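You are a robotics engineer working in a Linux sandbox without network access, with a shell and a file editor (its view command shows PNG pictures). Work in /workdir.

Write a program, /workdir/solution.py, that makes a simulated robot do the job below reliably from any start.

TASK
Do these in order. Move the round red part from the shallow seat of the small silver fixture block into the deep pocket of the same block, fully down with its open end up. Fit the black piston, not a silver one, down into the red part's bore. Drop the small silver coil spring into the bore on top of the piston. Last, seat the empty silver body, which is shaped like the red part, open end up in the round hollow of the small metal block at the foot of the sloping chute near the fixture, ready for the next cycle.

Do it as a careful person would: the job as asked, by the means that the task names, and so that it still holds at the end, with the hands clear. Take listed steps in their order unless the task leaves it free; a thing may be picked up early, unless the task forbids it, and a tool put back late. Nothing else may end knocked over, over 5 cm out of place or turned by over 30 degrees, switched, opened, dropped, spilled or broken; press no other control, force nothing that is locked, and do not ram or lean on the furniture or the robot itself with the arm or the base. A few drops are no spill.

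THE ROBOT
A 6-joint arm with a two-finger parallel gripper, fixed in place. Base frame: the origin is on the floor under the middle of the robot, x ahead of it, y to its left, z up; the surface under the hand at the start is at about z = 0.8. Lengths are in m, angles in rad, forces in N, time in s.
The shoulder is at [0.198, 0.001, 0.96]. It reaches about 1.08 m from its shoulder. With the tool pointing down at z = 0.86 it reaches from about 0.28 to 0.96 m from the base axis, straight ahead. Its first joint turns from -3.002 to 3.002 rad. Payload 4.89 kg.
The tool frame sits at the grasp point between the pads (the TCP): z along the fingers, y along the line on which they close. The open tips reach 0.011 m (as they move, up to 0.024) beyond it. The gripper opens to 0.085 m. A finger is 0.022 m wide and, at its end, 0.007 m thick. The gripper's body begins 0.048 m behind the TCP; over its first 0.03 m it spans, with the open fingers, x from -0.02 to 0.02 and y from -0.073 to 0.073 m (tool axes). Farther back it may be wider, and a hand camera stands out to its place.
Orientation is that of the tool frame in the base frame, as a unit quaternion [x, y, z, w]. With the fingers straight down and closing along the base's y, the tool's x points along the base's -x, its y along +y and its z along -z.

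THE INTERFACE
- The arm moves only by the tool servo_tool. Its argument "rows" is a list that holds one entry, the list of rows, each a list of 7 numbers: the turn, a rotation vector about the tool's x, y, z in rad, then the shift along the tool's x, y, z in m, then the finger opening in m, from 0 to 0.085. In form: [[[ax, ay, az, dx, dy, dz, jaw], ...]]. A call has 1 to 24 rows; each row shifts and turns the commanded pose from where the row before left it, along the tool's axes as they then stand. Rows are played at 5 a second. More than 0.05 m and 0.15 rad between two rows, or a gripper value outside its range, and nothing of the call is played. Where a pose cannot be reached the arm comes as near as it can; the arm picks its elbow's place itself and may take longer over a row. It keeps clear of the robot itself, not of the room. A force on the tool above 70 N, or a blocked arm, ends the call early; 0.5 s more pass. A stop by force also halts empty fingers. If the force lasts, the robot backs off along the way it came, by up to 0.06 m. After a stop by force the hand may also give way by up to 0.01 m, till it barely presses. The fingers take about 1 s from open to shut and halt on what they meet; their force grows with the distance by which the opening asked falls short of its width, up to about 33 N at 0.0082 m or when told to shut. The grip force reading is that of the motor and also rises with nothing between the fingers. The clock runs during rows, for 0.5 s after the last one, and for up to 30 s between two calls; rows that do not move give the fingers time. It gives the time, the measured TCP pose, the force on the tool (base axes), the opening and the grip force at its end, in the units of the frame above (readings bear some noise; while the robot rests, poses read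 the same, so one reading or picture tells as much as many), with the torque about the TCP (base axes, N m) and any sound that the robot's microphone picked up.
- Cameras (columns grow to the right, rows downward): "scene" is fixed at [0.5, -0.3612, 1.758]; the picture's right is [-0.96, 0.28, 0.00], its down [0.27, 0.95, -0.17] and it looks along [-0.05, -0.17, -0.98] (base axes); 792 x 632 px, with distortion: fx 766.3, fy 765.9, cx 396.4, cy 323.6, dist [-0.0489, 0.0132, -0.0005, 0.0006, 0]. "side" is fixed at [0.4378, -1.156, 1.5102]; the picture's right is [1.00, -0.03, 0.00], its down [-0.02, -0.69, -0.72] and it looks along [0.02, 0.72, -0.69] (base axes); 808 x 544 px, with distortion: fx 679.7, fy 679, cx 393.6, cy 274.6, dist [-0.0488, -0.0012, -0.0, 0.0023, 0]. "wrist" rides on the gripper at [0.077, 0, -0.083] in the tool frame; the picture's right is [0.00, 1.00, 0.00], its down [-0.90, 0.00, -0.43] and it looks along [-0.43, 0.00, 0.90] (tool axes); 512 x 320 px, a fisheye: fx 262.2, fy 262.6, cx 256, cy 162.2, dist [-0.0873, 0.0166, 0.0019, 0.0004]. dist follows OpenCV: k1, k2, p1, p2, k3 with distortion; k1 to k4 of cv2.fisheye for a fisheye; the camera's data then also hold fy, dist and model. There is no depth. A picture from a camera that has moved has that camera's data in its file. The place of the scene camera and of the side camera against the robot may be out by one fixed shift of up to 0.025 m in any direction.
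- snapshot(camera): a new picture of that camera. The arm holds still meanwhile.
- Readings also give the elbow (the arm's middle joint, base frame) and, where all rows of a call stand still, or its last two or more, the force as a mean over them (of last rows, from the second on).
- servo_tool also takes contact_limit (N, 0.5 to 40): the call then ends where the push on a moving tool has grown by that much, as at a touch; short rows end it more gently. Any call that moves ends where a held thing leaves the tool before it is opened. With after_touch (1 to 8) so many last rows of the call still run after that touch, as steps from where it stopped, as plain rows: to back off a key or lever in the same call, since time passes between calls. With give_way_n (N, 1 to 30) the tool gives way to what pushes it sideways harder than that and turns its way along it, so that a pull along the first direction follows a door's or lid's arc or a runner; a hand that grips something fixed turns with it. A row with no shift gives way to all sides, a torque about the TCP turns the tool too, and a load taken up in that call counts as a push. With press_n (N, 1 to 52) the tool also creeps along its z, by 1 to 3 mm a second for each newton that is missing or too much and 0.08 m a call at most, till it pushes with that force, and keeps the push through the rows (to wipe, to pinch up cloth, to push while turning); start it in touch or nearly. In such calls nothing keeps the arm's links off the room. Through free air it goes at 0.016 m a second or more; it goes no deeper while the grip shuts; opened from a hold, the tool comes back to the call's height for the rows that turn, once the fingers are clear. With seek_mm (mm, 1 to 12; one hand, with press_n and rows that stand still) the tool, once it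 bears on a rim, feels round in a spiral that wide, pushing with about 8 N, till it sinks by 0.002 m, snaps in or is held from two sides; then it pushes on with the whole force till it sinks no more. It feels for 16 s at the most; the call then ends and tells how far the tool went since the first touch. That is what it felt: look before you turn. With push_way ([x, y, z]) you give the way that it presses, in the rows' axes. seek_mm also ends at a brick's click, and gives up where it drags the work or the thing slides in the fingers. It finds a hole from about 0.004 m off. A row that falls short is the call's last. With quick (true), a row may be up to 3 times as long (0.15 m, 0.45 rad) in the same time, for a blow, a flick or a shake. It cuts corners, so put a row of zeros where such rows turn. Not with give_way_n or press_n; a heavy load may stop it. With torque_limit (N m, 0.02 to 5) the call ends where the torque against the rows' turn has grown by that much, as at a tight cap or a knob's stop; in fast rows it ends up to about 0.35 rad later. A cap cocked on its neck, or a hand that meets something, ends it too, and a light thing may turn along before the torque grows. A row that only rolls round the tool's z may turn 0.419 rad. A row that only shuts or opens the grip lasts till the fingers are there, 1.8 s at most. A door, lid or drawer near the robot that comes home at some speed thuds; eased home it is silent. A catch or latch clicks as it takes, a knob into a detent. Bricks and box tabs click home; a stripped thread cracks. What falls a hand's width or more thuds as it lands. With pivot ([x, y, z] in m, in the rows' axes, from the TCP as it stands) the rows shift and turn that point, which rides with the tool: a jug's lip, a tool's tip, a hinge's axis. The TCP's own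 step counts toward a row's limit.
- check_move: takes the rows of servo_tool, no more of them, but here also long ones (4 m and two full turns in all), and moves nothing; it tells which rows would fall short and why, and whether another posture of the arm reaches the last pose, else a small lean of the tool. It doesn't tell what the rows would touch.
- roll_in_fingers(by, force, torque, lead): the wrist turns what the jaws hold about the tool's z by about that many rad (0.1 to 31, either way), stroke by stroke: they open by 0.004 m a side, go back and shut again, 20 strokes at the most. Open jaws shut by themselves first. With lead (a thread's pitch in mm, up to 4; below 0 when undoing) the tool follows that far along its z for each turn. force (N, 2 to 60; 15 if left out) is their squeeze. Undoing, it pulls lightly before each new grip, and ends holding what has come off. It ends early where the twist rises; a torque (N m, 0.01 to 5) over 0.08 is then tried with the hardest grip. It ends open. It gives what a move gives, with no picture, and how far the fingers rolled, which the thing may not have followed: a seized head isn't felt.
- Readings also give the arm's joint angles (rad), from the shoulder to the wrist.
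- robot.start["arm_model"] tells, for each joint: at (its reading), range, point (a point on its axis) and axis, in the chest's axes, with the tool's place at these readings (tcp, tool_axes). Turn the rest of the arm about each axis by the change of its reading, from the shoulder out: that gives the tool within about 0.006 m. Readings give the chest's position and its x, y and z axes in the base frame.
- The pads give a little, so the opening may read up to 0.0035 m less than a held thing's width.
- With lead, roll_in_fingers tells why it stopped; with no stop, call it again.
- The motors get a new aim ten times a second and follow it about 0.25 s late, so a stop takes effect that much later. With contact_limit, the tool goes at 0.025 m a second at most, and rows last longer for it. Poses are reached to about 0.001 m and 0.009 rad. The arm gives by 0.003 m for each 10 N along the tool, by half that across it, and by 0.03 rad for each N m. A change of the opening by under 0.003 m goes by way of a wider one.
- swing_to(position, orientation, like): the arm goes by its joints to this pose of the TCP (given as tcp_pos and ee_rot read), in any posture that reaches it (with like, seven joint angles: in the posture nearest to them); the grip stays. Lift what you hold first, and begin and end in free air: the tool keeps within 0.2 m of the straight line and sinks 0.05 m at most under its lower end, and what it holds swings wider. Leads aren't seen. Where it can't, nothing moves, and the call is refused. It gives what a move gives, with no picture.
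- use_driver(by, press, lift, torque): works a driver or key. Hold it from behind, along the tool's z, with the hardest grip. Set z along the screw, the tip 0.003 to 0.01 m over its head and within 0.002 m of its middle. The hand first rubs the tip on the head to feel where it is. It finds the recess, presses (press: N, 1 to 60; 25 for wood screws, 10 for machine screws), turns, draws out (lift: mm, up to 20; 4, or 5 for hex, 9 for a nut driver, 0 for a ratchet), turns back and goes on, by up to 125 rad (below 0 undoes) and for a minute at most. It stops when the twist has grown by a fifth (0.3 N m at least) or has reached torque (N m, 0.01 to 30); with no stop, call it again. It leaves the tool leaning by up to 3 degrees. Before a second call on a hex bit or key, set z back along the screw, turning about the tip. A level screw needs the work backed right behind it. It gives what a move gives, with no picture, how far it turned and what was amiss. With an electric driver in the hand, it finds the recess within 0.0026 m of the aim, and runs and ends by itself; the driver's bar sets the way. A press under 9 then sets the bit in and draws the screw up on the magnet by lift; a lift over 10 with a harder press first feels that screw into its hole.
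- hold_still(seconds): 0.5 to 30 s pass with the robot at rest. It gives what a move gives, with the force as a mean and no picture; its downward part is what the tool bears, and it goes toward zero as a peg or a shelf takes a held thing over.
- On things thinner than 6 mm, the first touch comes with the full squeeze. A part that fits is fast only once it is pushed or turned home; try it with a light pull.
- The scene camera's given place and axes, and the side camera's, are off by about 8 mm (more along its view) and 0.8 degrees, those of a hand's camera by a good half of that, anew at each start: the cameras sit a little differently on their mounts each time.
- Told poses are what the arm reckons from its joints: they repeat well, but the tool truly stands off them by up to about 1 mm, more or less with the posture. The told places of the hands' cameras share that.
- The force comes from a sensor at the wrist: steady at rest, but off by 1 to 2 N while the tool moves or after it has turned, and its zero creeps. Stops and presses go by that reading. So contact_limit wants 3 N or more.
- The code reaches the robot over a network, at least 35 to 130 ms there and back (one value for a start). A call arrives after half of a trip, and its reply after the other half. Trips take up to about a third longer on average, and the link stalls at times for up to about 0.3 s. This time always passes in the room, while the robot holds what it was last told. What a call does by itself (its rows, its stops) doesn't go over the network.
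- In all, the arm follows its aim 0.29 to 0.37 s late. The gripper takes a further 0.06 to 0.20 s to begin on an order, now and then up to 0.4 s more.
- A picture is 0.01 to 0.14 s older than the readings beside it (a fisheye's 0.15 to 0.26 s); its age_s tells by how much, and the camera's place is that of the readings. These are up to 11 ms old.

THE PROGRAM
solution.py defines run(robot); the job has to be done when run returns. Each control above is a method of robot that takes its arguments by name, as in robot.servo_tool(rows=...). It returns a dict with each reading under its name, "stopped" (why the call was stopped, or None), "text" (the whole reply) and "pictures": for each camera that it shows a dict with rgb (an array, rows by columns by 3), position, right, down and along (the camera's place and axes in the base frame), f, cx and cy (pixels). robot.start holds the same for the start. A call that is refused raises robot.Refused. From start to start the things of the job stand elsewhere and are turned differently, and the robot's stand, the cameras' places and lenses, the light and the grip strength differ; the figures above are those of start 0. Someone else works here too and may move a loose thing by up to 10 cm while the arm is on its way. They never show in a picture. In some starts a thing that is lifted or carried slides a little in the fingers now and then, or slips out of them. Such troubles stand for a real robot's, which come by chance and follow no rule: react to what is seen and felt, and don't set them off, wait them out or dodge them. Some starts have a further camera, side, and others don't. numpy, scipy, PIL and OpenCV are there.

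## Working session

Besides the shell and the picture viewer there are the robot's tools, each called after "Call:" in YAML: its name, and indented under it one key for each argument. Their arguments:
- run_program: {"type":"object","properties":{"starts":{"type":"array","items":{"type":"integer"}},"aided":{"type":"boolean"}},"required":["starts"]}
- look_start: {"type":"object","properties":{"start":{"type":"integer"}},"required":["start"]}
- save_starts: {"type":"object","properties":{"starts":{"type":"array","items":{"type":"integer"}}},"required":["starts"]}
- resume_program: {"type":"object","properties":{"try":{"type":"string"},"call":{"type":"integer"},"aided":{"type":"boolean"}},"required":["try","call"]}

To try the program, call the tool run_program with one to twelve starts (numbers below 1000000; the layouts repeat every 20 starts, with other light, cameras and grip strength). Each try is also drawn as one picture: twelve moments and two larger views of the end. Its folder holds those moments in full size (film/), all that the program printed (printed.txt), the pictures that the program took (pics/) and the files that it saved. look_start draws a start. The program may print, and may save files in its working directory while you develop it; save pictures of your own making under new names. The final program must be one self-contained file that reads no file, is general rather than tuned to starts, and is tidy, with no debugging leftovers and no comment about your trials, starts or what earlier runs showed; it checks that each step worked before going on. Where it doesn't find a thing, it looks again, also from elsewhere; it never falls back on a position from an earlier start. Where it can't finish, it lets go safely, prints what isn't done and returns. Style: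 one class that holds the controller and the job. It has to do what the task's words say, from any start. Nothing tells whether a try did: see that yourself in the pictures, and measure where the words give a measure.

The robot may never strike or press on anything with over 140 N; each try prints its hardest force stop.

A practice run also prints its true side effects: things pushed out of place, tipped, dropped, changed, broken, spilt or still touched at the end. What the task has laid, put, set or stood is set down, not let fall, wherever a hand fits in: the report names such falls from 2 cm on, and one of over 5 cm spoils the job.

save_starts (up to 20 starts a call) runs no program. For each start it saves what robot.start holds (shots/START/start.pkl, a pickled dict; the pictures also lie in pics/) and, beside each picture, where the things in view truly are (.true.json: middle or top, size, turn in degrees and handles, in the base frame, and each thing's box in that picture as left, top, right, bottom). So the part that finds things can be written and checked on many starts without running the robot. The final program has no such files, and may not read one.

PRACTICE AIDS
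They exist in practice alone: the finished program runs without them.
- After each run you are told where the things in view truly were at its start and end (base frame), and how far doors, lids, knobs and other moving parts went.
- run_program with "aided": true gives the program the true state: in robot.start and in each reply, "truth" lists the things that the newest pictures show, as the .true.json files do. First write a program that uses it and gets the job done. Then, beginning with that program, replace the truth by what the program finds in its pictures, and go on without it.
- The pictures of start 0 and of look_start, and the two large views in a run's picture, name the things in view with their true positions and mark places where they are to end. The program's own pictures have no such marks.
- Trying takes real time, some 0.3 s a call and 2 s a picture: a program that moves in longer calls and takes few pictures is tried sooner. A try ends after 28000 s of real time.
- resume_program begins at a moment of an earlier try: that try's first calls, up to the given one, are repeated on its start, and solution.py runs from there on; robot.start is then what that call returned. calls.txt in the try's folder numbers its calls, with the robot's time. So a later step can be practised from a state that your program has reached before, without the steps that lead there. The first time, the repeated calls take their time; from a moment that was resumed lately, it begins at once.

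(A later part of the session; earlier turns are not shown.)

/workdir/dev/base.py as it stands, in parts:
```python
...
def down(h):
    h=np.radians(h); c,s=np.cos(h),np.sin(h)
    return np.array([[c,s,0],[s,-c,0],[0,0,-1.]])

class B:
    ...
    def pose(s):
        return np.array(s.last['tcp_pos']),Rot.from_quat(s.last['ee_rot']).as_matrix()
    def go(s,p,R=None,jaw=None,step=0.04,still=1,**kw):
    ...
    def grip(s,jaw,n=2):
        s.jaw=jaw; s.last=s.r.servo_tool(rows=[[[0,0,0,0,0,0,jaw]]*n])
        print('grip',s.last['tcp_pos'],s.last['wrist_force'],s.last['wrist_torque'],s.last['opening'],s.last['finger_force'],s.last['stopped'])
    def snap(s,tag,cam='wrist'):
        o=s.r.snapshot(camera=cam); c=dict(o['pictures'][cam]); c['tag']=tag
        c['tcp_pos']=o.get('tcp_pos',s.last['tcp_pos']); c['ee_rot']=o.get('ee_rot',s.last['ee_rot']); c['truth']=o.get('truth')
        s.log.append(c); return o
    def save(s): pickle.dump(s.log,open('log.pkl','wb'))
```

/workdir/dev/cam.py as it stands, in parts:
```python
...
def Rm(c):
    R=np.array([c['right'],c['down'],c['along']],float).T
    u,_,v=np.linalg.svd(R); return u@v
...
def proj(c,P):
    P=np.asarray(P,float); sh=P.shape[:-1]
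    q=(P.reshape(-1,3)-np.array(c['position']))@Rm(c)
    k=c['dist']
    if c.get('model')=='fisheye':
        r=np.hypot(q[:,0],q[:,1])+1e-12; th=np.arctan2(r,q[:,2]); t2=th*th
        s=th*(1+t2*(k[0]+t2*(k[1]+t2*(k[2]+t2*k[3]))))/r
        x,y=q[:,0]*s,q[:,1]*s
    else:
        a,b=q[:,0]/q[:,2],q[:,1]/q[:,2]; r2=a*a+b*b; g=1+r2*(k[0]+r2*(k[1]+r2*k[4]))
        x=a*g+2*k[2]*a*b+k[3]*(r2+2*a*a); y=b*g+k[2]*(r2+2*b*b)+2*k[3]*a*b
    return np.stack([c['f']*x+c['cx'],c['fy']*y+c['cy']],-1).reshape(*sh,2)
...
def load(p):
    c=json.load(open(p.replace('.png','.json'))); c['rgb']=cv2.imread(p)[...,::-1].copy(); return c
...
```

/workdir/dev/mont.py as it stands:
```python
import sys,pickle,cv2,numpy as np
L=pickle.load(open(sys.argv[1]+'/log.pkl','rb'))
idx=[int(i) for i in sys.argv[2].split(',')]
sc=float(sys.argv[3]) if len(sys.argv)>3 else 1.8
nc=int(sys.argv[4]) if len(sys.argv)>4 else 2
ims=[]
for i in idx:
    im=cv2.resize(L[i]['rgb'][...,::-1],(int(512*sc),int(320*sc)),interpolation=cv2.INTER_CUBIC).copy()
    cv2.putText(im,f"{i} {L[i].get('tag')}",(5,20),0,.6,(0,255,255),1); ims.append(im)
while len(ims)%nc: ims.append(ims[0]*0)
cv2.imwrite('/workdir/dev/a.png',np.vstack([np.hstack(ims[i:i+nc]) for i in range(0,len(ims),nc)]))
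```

View /workdir/dev/a.png

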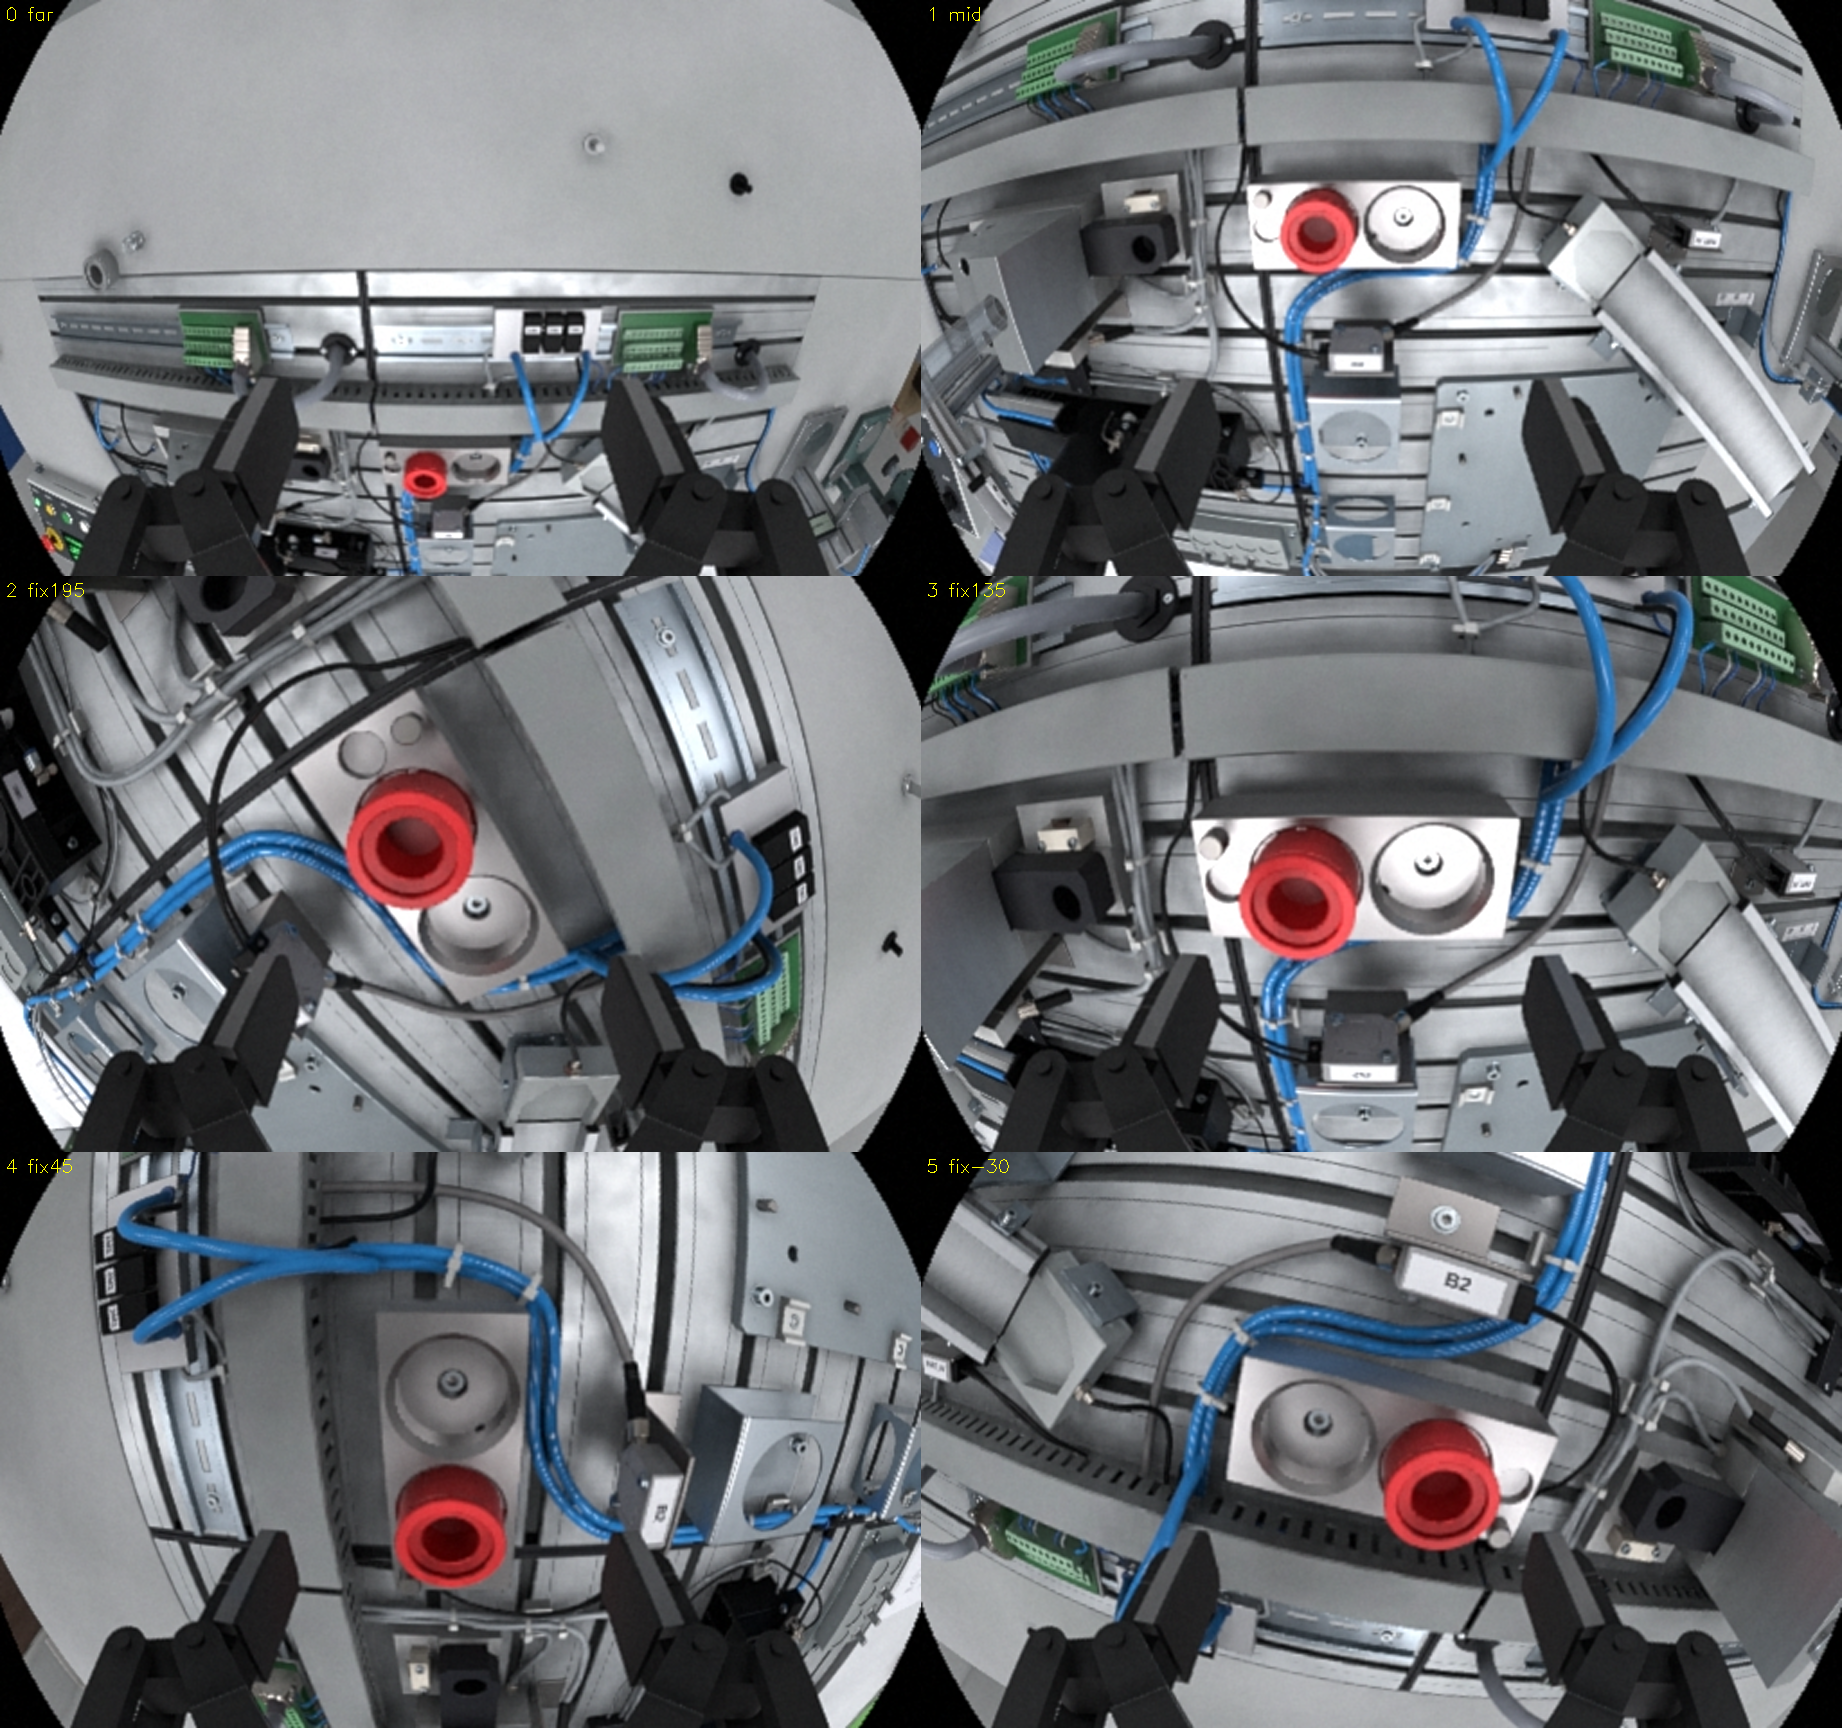

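```bash
cd /workdir; python3 dev/mont.py runs/002_start0 7,8,9,11,13,14,15,16 1.6
```

```text
(no output)
```

View /workdir/dev/a.png

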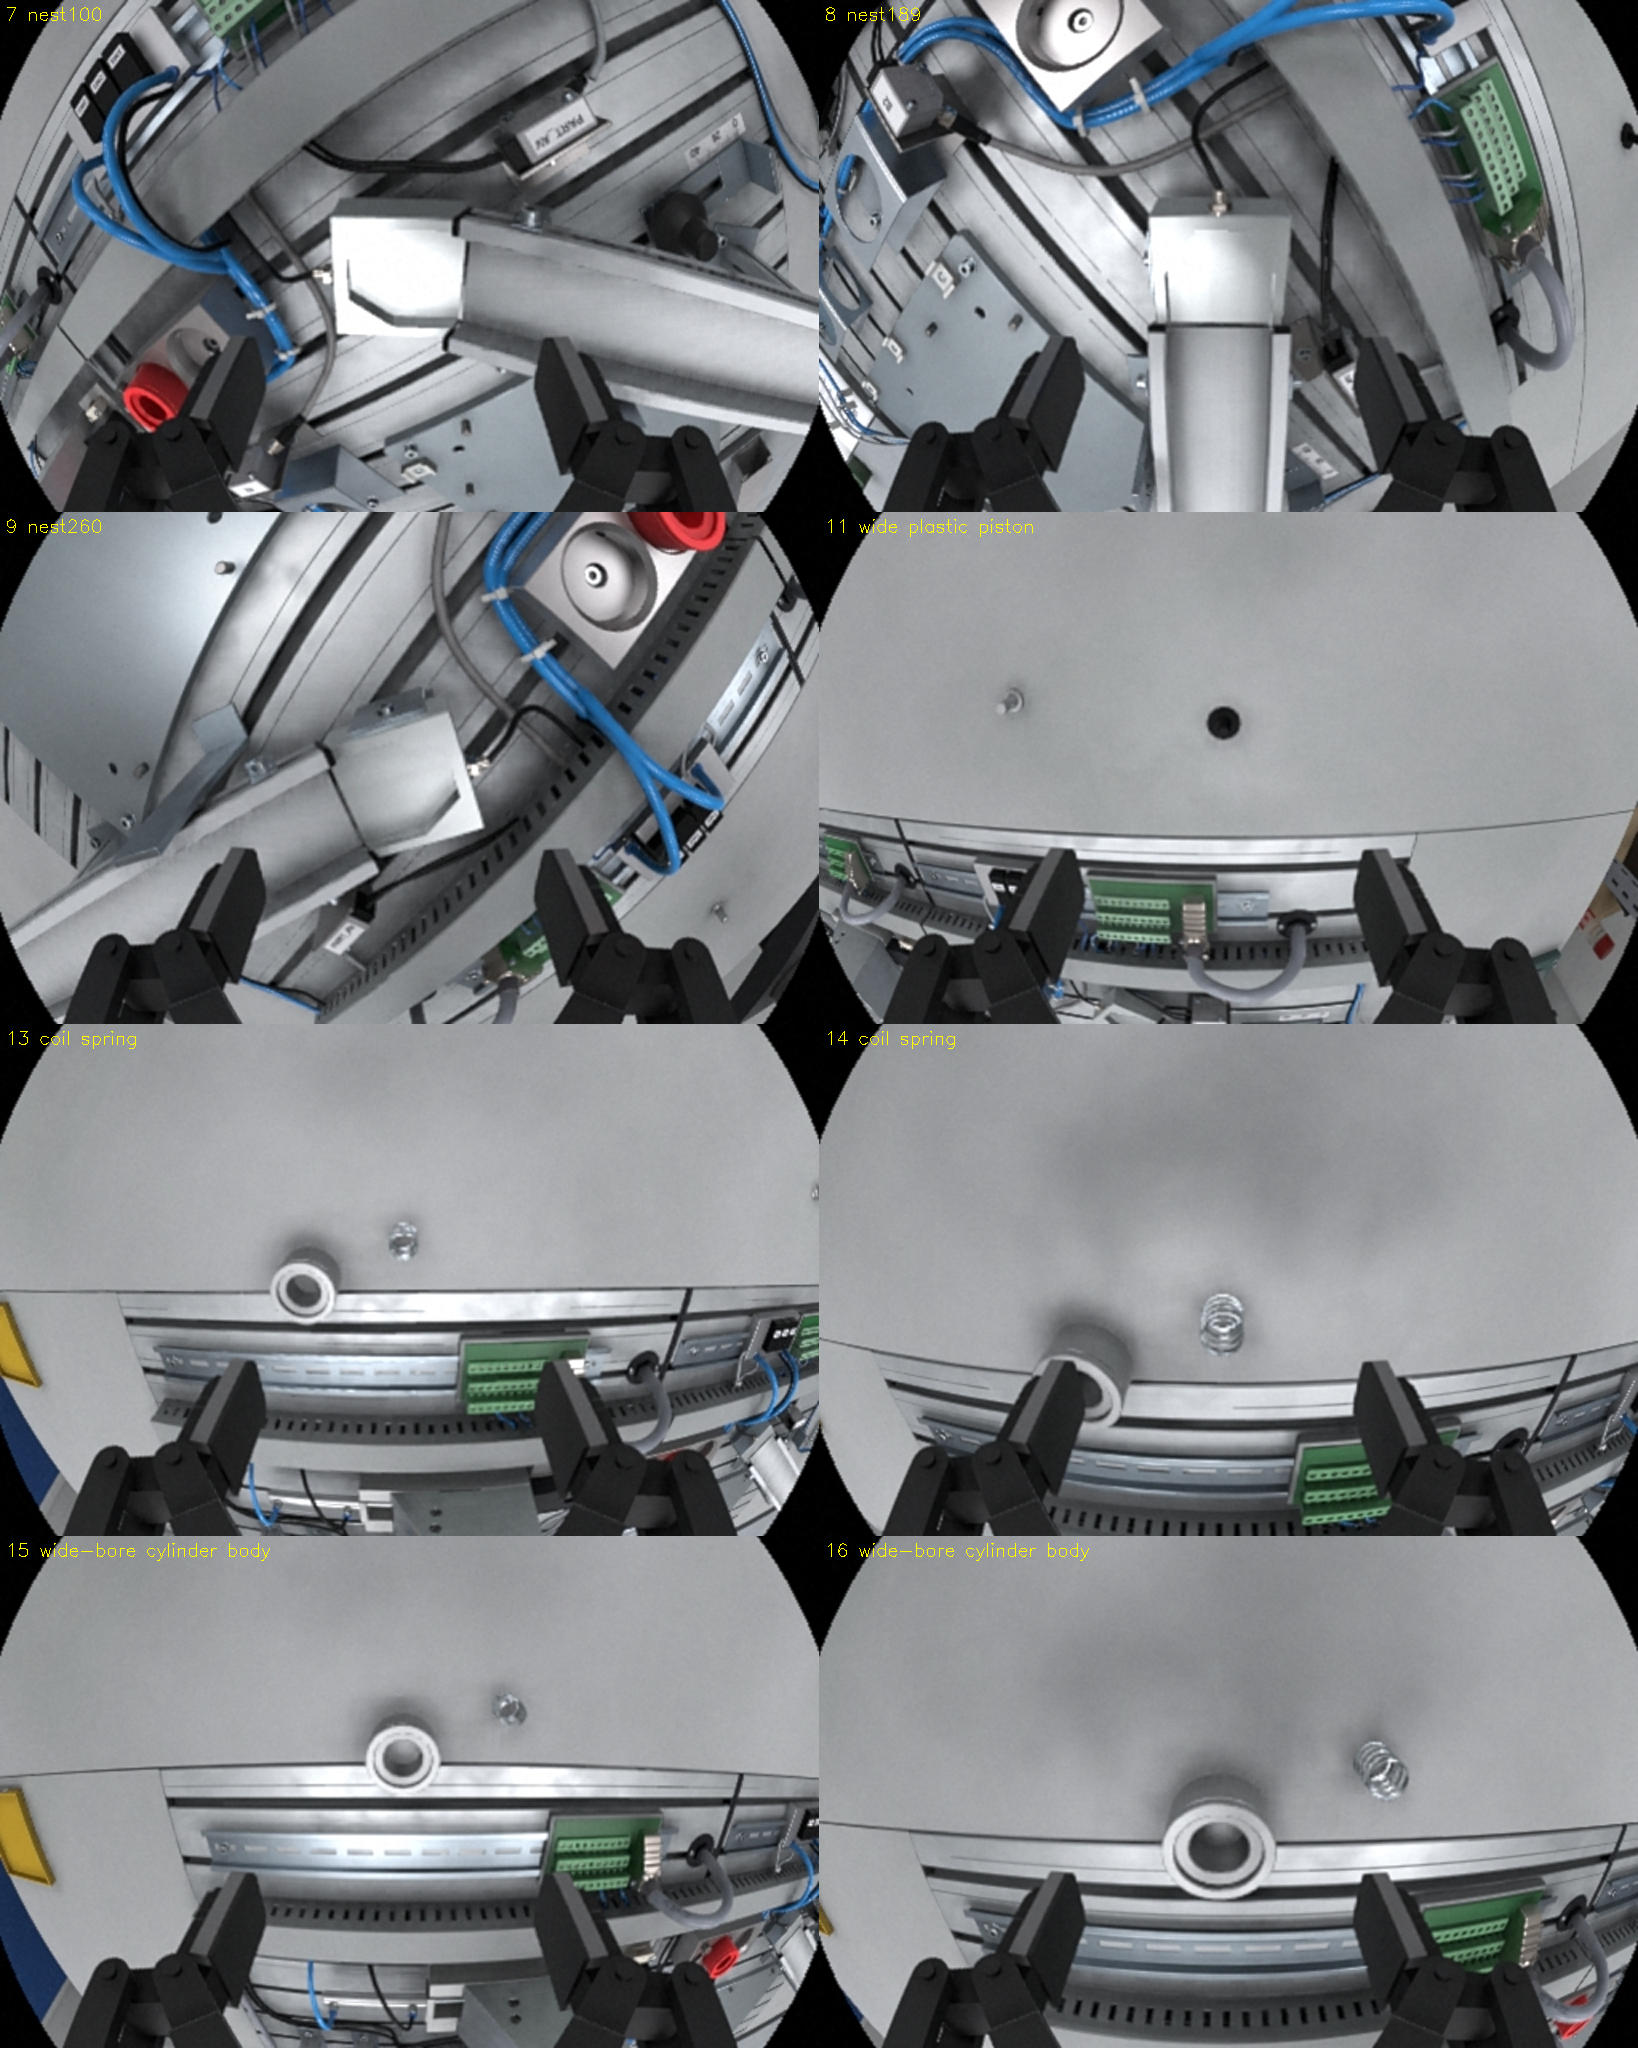

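```bash
cd /workdir/dev; cat > fit0.py <<'E'
from cam import *
from scipy.optimize import least_squares
from scipy.spatial.transform import Rotation as Rot
from scipy import ndimage as ni
import sys
def fix(c,cal):
    R=Rm(c); d=dict(c); d['position']=np.array(c['position'])+R@cal[:3]
    R2=R@Rot.from_rotvec(cal[3:6]).as_matrix(); d['right'],d['down'],d['along']=R2.T
    if len(cal)>6: d['f']=c['f']*(1+cal[6]); d['fy']=c['fy']*(1+cal[6])
    if len(cal)>7: d['cx']=c['cx']+cal[7]*1e3; d['cy']=c['cy']+cal[8]*1e3
    return d
def circ(u,v,z,r,n=60):
    a=np.linspace(0,2*np.pi,n,endpoint=False)
    return np.c_[u+r*np.cos(a),v+r*np.sin(a),z+0*a],np.c_[-np.sin(a),np.cos(a),0*a]
def line(a,b,n=20):
    a,b=np.array(a),np.array(b); t=np.linspace(.06,.94,n)[:,None]
    return a+(b-a)*t,np.tile((b-a)/np.linalg.norm(b-a),(n,1))
def edges(c,P,T,rng):
    p=proj(c,P); t=proj(c,P+T*1e-4)-p; t/=np.linalg.norm(t,axis=1,keepdims=True); n=np.c_[t[:,1],-t[:,0]]
    s=np.arange(-rng-1,rng+1.01,.25)
    im=c['rgb'].astype(np.float32)
    pr=0
    for o in (-1,0,1):
        q=(p[:,None]+n[:,None]*s[None,:,None]+t[:,None]*o).astype(np.float32)
        pr=pr+cv2.remap(im,q[...,0],q[...,1],cv2.INTER_CUBIC)/3
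    g=np.linalg.norm(ni.gaussian_filter1d(pr,2.4,axis=1,order=1),axis=2)*4
    pk=(g>=np.roll(g,1,1))&(g>np.roll(g,-1,1))&(abs(s)<=rng)
    sc=g*pk*np.exp(-.5*(s/rng)**2)
    k=np.clip(sc.argmax(1),1,len(s)-2); i=np.arange(len(p))
    a,b,d=g[i,k-1],g[i,k],g[i,k+1]
    off=s[k]+.25*.5*(a-d)/np.minimum(a-2*b+d,-1e-6)
    w=np.clip(sc[i,k]/25,0,1)*(p[:,0]>3)*(p[:,0]<508)*(p[:,1]>3)*(p[:,1]<316)
    return p+n*np.clip(off,-rng,rng)[:,None],n,w
def fit(views,model,par,sig,cal,ranges,calsig=[.006]*3+[.01]*3):
    names=list(par); x0=np.r_[[par[k] for k in names],cal]; s=np.r_[[sig.get(k,1e-6) for k in names],calsig]; x=x0.copy(); N=len(names)
    for rng in ranges:
        cur=model(dict(zip(names,x))); P=np.vstack([c[0] for c in cur.values()]); T=np.vstack([c[1] for c in cur.values()])
        E=[edges(fix(v,x[N:]),P,T,rng) for v in views]
        def res(y,raw=False):
            xx=x0+y*s
            P=np.vstack([c[0] for c in model(dict(zip(names,xx))).values()])
            r=np.array([((proj(fix(v,xx[N:]),P)-e[0])*e[1]).sum(1) for v,e in zip(views,E)])
            if raw: return r
            k=max(.3,rng/5)
            r=np.sign(r)*k*np.sqrt(np.log1p((r/k)**2))*np.array([e[2] for e in E])
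            return np.r_[r.ravel(),y]
        o=least_squares(res,(x-x0)/s); x=x0+o.x*s
    r=res(o.x,True); i=0
    sd=np.sqrt(np.diag(np.linalg.inv(o.jac.T@o.jac)))*s
    for k,c in cur.items():
        n=len(c[0]); print('  ',k,np.median(r[:,i:i+n],1).round(2),np.median(abs(r[:,i:i+n]),1).round(2)); i+=n
    print({k:(round(float(v),5),round(float(e),5)) for k,v,e in zip(names,x,sd)}); print('cal',(x[N:]*1e3).round(2),(sd[N:]*1e3).round(2))
    return dict(zip(names,x)),x[N:]
def place(p,cur):
    R=Rot.from_euler('z',p['yaw']).as_matrix(); o=np.array([p['x'],p['y'],p['z']])
    return {k:(P@R.T+o,T@R.T) for k,(P,T) in cur.items()}
def draw(views,cur,cal,name='a.png',half=100,sc=4,nc=2):
    ims=[]
    P=np.vstack([c[0] for c in cur.values()])
    for v in views:
        q=proj(fix(v,cal),P); m=((q.min(0)+q.max(0))/2).round()-half
        M=np.array([[sc,0,-m[0]*sc],[0,sc,-m[1]*sc]],float)
        im=cv2.warpAffine(v['rgb'][...,::-1].copy(),M,(2*half*sc,2*half*sc),flags=cv2.INTER_CUBIC)
        for a in (q-m)*sc: cv2.circle(im,tuple(int(round(b)) for b in a),1,(0,255,0),-1)
        ims.append(im)
    while len(ims)%nc: ims.append(ims[0]*0)
    cv2.imwrite(name,np.vstack([np.hstack(ims[i:i+nc]) for i in range(0,len(ims),nc)]))
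def fixture(p):
    c={'top':circ(p['ru'],p['rv'],.052,p['r1']),'cb':circ(p['ru'],p['rv'],.052+p['dz2'],p['r2']),'bore':circ(p['ru'],p['rv'],p['z3'],p['r3']),
       'pocket':circ(.0475,0,p['zt'],p['rp']),'screw':circ(.0475,0,p['zs'],p['rs'],24)}
    a,b,d,e,z=p['u0'],p['u1'],p['v0'],p['v1'],p['zb']
    c['l1']=line((a,d,z),(b,d,z),40);c['l2']=line((b,d,z),(b,e,z));c['l3']=line((b,e,z),(a,e,z),40);c['l4']=line((a,e,z),(a,d,z))
    return place(p,c)
if __name__=='__main__':
    L=pickle.load(open('../runs/002_start0/log.pkl','rb'))
    V=L[1:6]
    pts={'red':([(1318-921,231),(410,847-576),(1298-921,903-576),(450,1540-1152),(1441-921,1497-1152)],[.57,-.647,.852]),
         'screw':([(1403-921,215),(476,906-576),(1429-921,862-576),(452,1383-1152),(1318-921,1421-1152)],[.604,-.614,.814])}
    def r(x):
        return np.concatenate([proj(fix(v,x[:6]),np.array(P)+[x[6],x[7],0])-(np.array(q)+.5)/1.8+.5 for Q,P in pts.values() for v,q in zip(V,Q)])
    o=least_squares(r,np.zeros(8)); print(o.x,abs(o.fun).max())
    par=dict(x=.57+o.x[6],y=-.647+o.x[7],z=.8,yaw=np.pi/4,ru=0,rv=0,r1=.02,r2=.0155,dz2=0,r3=.0105,z3=.047,zt=.029,rp=.0215,zs=.014,rs=.005,u0=-.037,u1=.076,v0=-.025,v1=.025,zb=.029)
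    sig={k:.003 for k in par}; sig['z']=1e-6; sig['yaw']=.02
    p,cal=fit(V,fixture,par,sig,o.x[:6],[5,3,2,1.5,1.5])
    draw(V[1:],fixture(p),cal)
E
python3 fit0.py
```

```text
[ 1.84176210e-03 -6.43510372e-05 -5.20656968e-03 -3.53456783e-03
  1.07927101e-02 -8.44591512e-03  2.11993490e-04  5.66120395e-04] 1.7460830525850781
   top [-0.18 -0.06 -0.05  0.06  0.18] [0.24 0.17 0.21 0.17 0.22]
   cb [0.54 0.54 0.16 0.23 0.23] [0.85 1.11 0.52 0.68 0.47]
   bore [ 0.02  0.01  0.03 -0.09 -0.03] [0.08 0.2  0.14 0.16 0.15]
   pocket [ 0.55  0.23  0.36 -0.05 -0.2 ] [0.73 0.52 0.61 0.4  0.51]
   screw [-0.21  0.06  0.05  0.18  0.  ] [0.33 0.38 0.56 0.64 0.61]
   l1 [ 0.36 -0.1   0.06 -0.27  0.06] [0.41 0.19 0.1  0.41 0.17]
   l2 [-0.01 -0.1   0.06 -0.1   0.1 ] [0.1  0.22 0.09 0.25 0.1 ]
   l3 [ 0.06 -0.05  0.02 -0.12  0.1 ] [0.09 0.18 0.09 0.2  0.24]
   l4 [ 0.31 -0.14  0.32  0.    0.72] [0.73 0.71 0.76 1.15 1.13]
{'x': (0.57222, 0.00023), 'y': (-0.64717, 0.00022), 'z': (0.8, 0.0), 'yaw': (0.79306, 0.00893), 'ru': (-0.00131, 0.00033), 'rv': (0.00148, 0.00016), 'r1': (0.01997, 0.00015), 'r2': (0.01824, 0.00016), 'dz2': (-0.00393, 0.00023), 'r3': (0.01067, 9e-05), 'z3': (0.04787, 0.00019), 'zt': (0.0261, 0.00037), 'rp': (0.02196, 0.00017), 'zs': (0.01136, 0.00046), 'rs': (0.00291, 0.00013), 'u0': (-0.03784, 0.0006), 'u1': (0.07749, 0.00024), 'v0': (-0.02494, 0.00022), 'v1': (0.02673, 0.00022), 'zb': (0.03021, 0.00021)}
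cal [ 2.07 -2.4  -3.22 -7.45  9.44 -6.36] [0.73 0.41 0.98 2.05 3.97 7.95]
```

View /workdir/dev/a.png

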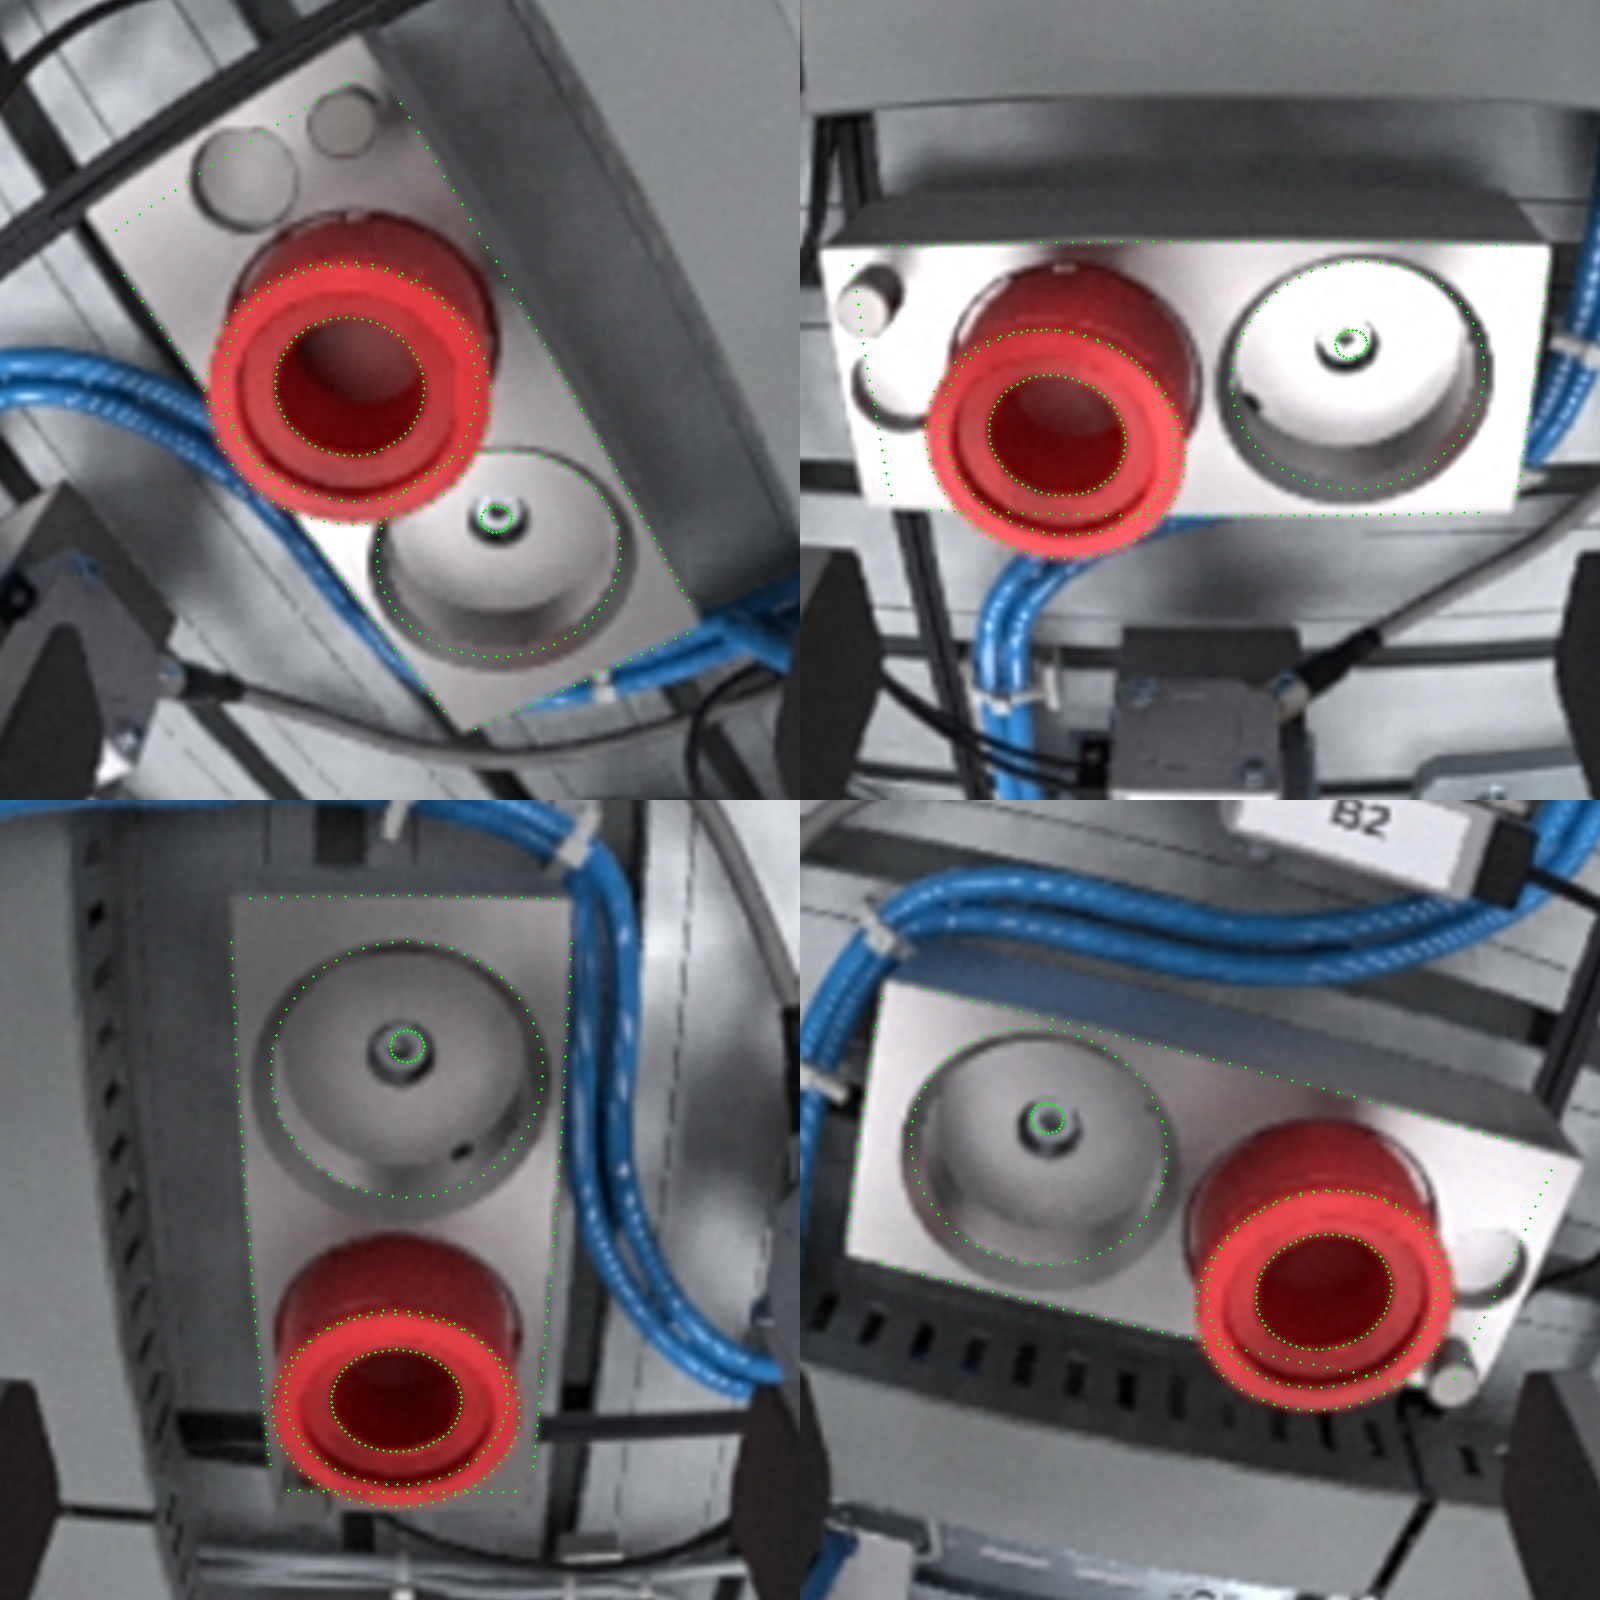

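```bash
cd /workdir/dev; cat > fit1.py <<'E'
from fit0 import *
L=pickle.load(open('../runs/002_start0/log.pkl','rb'))
V=L[0:6]+[L[9]]
par=dict(x=.5705,y=-.647,z=.8,yaw=np.pi/4,ru=0,rv=0,r1=.02,r2=.0158,dz2=0,r3=.0105,z3=.048,zt=.030,rp=.0235,zs=.014,rs=.006,u0=-.044,u1=.078,v0=-.026,v1=.026,zb=.03)
sig={k:.001 for k in par}; sig['z']=sig['dz2']=1e-6; sig['yaw']=.02
p,cal=fit(V,fixture,par,sig,np.array([ 2.07,-2.4,-3.22,-7.45,9.44,-6.36])/1e3,[3,2,1.5,1.5,1])
np.save('cal0.npy',cal)
p2,cal2=fit(V,fixture,p,sig,np.r_[cal,0,0,0],[1.5,1],[.006]*3+[.01]*3+[.01,.003,.003])
def st(P):
    q=P-[p['x'],p['y'],0]; return Rot.from_euler('z',-p['yaw']).apply(q)
ims=[]
for i in (1,7,8,9,3,5):
    v=fix(L[i],cal); a=np.radians(9); e1=np.array([np.cos(a),np.sin(a),0]); e2=np.array([-np.sin(a),np.cos(a),0])
    g=(np.arange(600)-300)/6000
    P=np.array([.7035,-.538,.838])+g[None,:,None]*e1-g[:,None,None]*e2
    q=proj(v,P).astype(np.float32); im=cv2.remap(v['rgb'][...,::-1].copy(),q[...,0],q[...,1],cv2.INTER_CUBIC)
    for k in range(0,600,60):
        for j in range(0,600,60): cv2.circle(im,(k,j),2 if (k,j)!=(300,300) else 4,(0,0,255),-1)
    ims.append(im)
cv2.imwrite('a.png',np.vstack([np.hstack(ims[:3]),np.hstack(ims[3:])]))
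E
python3 fit1.py
```

```text
   top [ 0.32 -0.19 -0.01 -0.02 -0.02  0.23  0.99] [0.43 0.23 0.2  0.23 0.12 0.26 0.99]
   cb [ 0.25  0.19  0.01  0.16 -0.24  0.04  1.  ] [0.82 0.24 0.19 0.35 0.29 0.32 1.  ]
   bore [-0.46  0.05  0.04  0.03 -0.08 -0.01  0.99] [0.46 0.1  0.21 0.14 0.16 0.14 0.99]
   pocket [-0.2  -0.16  0.04  0.04  0.04  0.07 -0.03] [0.27 0.16 0.13 0.13 0.08 0.12 0.09]
   screw [-0.24  0.27  0.02 -0.12  0.03  0.04 -0.07] [0.31 0.27 0.22 0.16 0.23 0.17 0.2 ]
   l1 [-0.06  0.47 -0.09  0.03 -0.12  0.15  0.99] [0.44 0.51 0.19 0.12 0.41 0.22 0.99]
   l2 [ 0.38  0.17 -0.2   0.08 -0.08  0.11 -0.16] [0.38 0.17 0.29 0.11 0.26 0.11 0.16]
   l3 [ 0.98  0.07 -0.05 -0.02 -0.14  0.02  0.04] [0.99 0.11 0.16 0.06 0.24 0.13 0.07]
   l4 [-0.05  0.5  -0.14  0.01 -0.51 -0.04  0.99] [0.39 0.5  0.14 0.09 0.54 0.11 0.99]
{'x': (0.57059, 8e-05), 'y': (-0.64709, 8e-05), 'z': (0.8, 0.0), 'yaw': (0.78541, 0.00159), 'ru': (-5e-05, 8e-05), 'rv': (0.00044, 0.0001), 'r1': (0.01985, 6e-05), 'r2': (0.01575, 7e-05), 'dz2': (-0.0, 0.0), 'r3': (0.01058, 5e-05), 'z3': (0.04804, 0.00016), 'zt': (0.03031, 0.00017), 'rp': (0.02358, 5e-05), 'zs': (0.01355, 0.00033), 'rs': (0.00595, 0.0001), 'u0': (-0.04206, 0.00014), 'u1': (0.07822, 0.00011), 'v0': (-0.02575, 0.00011), 'v1': (0.02555, 9e-05), 'zb': (0.03051, 0.00016)}
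cal [ 2.66 -2.01 -2.35 -6.16  6.12  1.3 ] [0.14 0.11 0.15 0.6  0.77 0.64]
   top [ 0.29 -0.16 -0.01 -0.01 -0.03  0.24  0.99] [0.34 0.22 0.2  0.25 0.13 0.28 0.99]
   cb [ 0.12  0.18 -0.    0.18 -0.25  0.06  1.  ] [0.86 0.23 0.19 0.36 0.26 0.29 1.  ]
   bore [-0.41  0.07  0.06  0.05 -0.07 -0.01  0.99] [0.41 0.08 0.21 0.14 0.18 0.15 0.99]
   pocket [-0.18 -0.16  0.05  0.03  0.04  0.07 -0.02] [0.25 0.17 0.13 0.13 0.09 0.11 0.1 ]
   screw [-0.24  0.22  0.02 -0.13  0.01  0.03 -0.03] [0.26 0.22 0.21 0.17 0.2  0.17 0.2 ]
   l1 [-0.03  0.47 -0.09  0.02 -0.11  0.16  1.  ] [0.44 0.49 0.19 0.13 0.41 0.22 1.  ]
   l2 [ 0.24  0.23 -0.22  0.08 -0.12  0.09 -0.13] [0.28 0.23 0.29 0.11 0.27 0.1  0.13]
   l3 [ 0.99  0.13 -0.04 -0.01 -0.14  0.01  0.  ] [0.99 0.14 0.14 0.06 0.24 0.14 0.12]
   l4 [ 0.12  0.47 -0.09  0.03 -0.5  -0.01  1.01] [0.32 0.47 0.09 0.1  0.53 0.12 1.01]
{'x': (0.57058, 8e-05), 'y': (-0.64707, 8e-05), 'z': (0.8, 0.0), 'yaw': (0.78445, 0.00173), 'ru': (-4e-05, 9e-05), 'rv': (0.00044, 0.0001), 'r1': (0.01985, 6e-05), 'r2': (0.01575, 7e-05), 'dz2': (-0.0, 0.0), 'r3': (0.01057, 5e-05), 'z3': (0.04804, 0.00016), 'zt': (0.03033, 0.00017), 'rp': (0.02357, 5e-05), 'zs': (0.01348, 0.00033), 'rs': (0.00597, 0.0001), 'u0': (-0.04203, 0.00014), 'u1': (0.07823, 0.00011), 'v0': (-0.02574, 0.00011), 'v1': (0.02555, 9e-05), 'zb': (0.03053, 0.00016)}
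cal [ 2.64 -1.94 -2.2  -7.94 11.53  2.46 -0.8   1.35  0.53] [0.15 0.14 0.51 4.47 4.62 0.92 2.13 1.11 1.13]
```

View /workdir/dev/a.png

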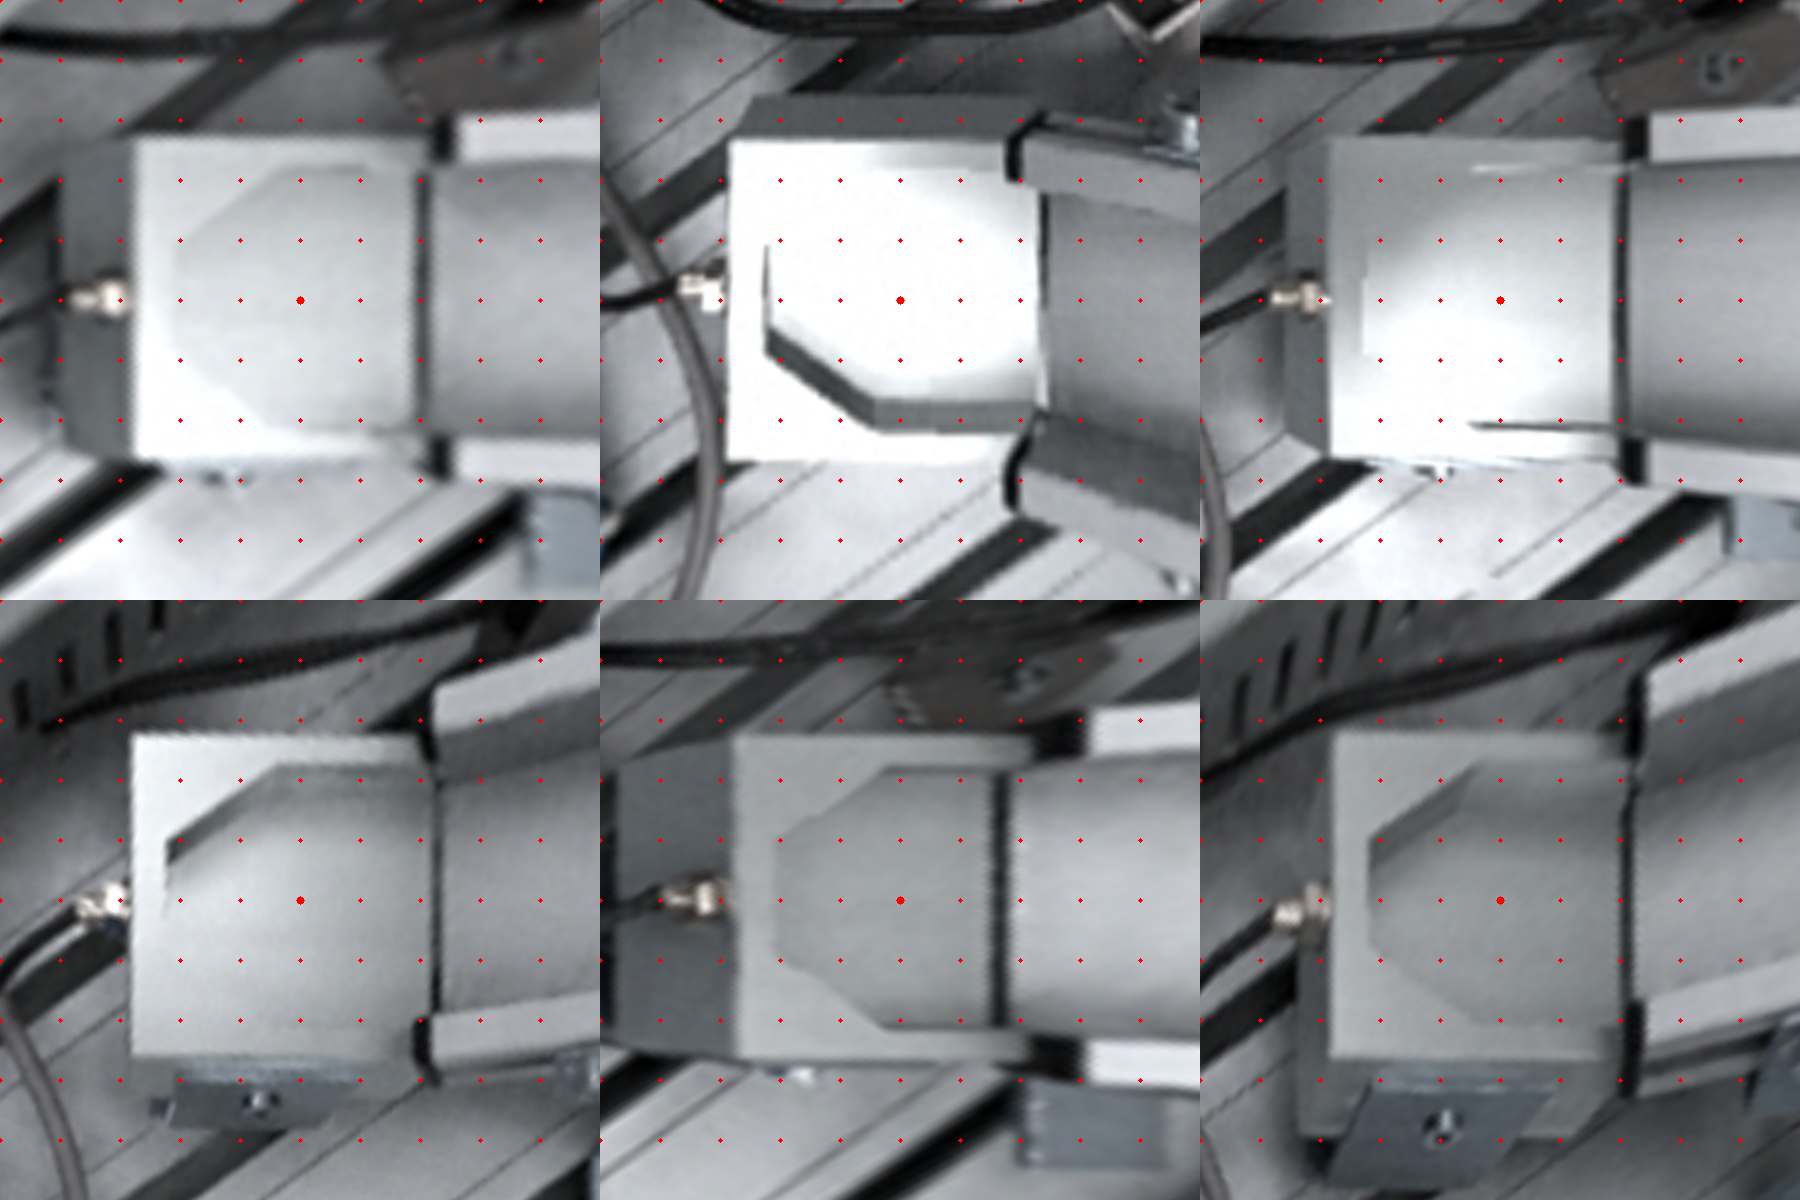

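```bash
cd /workdir; cat dev/base.py > solution.py; cat >> solution.py <<'E'
def run(robot):
    b=B(robot)
    try: job(b,robot)
    finally: b.save()
def job(b,robot):
    r=np.array([0.57059,-0.64709,0])
    U=np.array([.70711,.70711,0]);V=np.array([-.70711,.70711,0]);Z=np.array([0,0,1.])
    S=lambda u,v,z:r+U*u+V*v+Z*z
    R=down(135)
    def fine(p,R=R,n=2):
        for i in range(n+1): b.go(p,R)
    def where(n):
        o=b.snap('t','scene')
        return np.array([t for t in o['truth'] if t['name']==n][0]['centre'])
    b.go(S(0.03,0.25,1.0),R,jaw=.052)
    b.go(S(0,0,.95),R)
    fine(S(0,0.0004,.885),n=4)
    b.grip(.052); b.grip(.052)
    b.snap('above red')
    b.go(S(0,0.0004,.852-.007+.023),R,contact_limit=5)
    b.snap('at red')
    b.grip(.03); b.snap('gripped')
    b.go(S(0,0,.885),R); fine(S(.0475,0,.876)); b.snap('over pocket')
    b.go(S(.0475,0,.85),R,contact_limit=6,step=.003); print(b.last['text']); b.snap('in pocket')
    b.grip(.052); b.go(S(.0475,0,.90),R); b.snap('placed'); print(where('red disc part'))
    for n,zg,jo,jc in (('wide plastic piston',.8+.019-.007+.024,.03,0.),('coil spring',.8+.012+.024,.035,.010)):
        b.go(S(.0475,0,.93),R)
        c=where(n); b.go([c[0],c[1],.93],R,jaw=jo); b.go([c[0],c[1],.87],R)
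        c=where(n); b.go([c[0],c[1],.87],R); b.snap(n); fine([c[0],c[1],.85]); b.snap(n)
        b.go([c[0],c[1],zg],R,contact_limit=5); b.snap('at'); b.grip(jc); b.snap('gripped')
        b.go([c[0],c[1],.93],R); b.snap('lifted'); b.go(S(.0475,0,.93),R); fine(S(.0475,0,.879)); b.snap('over'); print(where(n))
        b.go(S(.0475,0,.857),R,contact_limit=4,step=.003); print(b.last['text']); b.snap('in'); print(where(n))
        p,_=b.pose(); b.go(p+Z*.002,R)
        b.grip(b.last['opening']+.008); b.go(S(.0475,0,.90),R); b.go(S(.0475,-.05,.90),R); b.snap('placed'); print(where(n))
    n='wide-bore cylinder body'
    b.go(S(.0475,0.25,.93),R)
    c=where(n); b.go([c[0],c[1],.93],R,jaw=.06);  c=where(n); fine([c[0],c[1],.87]); b.snap(n)
    b.go([c[0],c[1],.825-.012+.023],R,contact_limit=5); b.grip(.03); b.snap('gripped')
    b.go([c[0],c[1],.93],R); b.snap('lifted'); R=down(189); b.go(S(.171,0.25,.93),R); b.go([.7047,-.5378,.93],R); fine([.7047,-.5378,.88],R); b.snap('over')
    b.go([.7047,-.5378,.862],R,contact_limit=5,step=.003); print(b.last['text']); b.snap('in')
    b.grip(.052); b.go([.7047,-.5378,.92],R); b.snap('placed')
E
```

```text
(no output)
```

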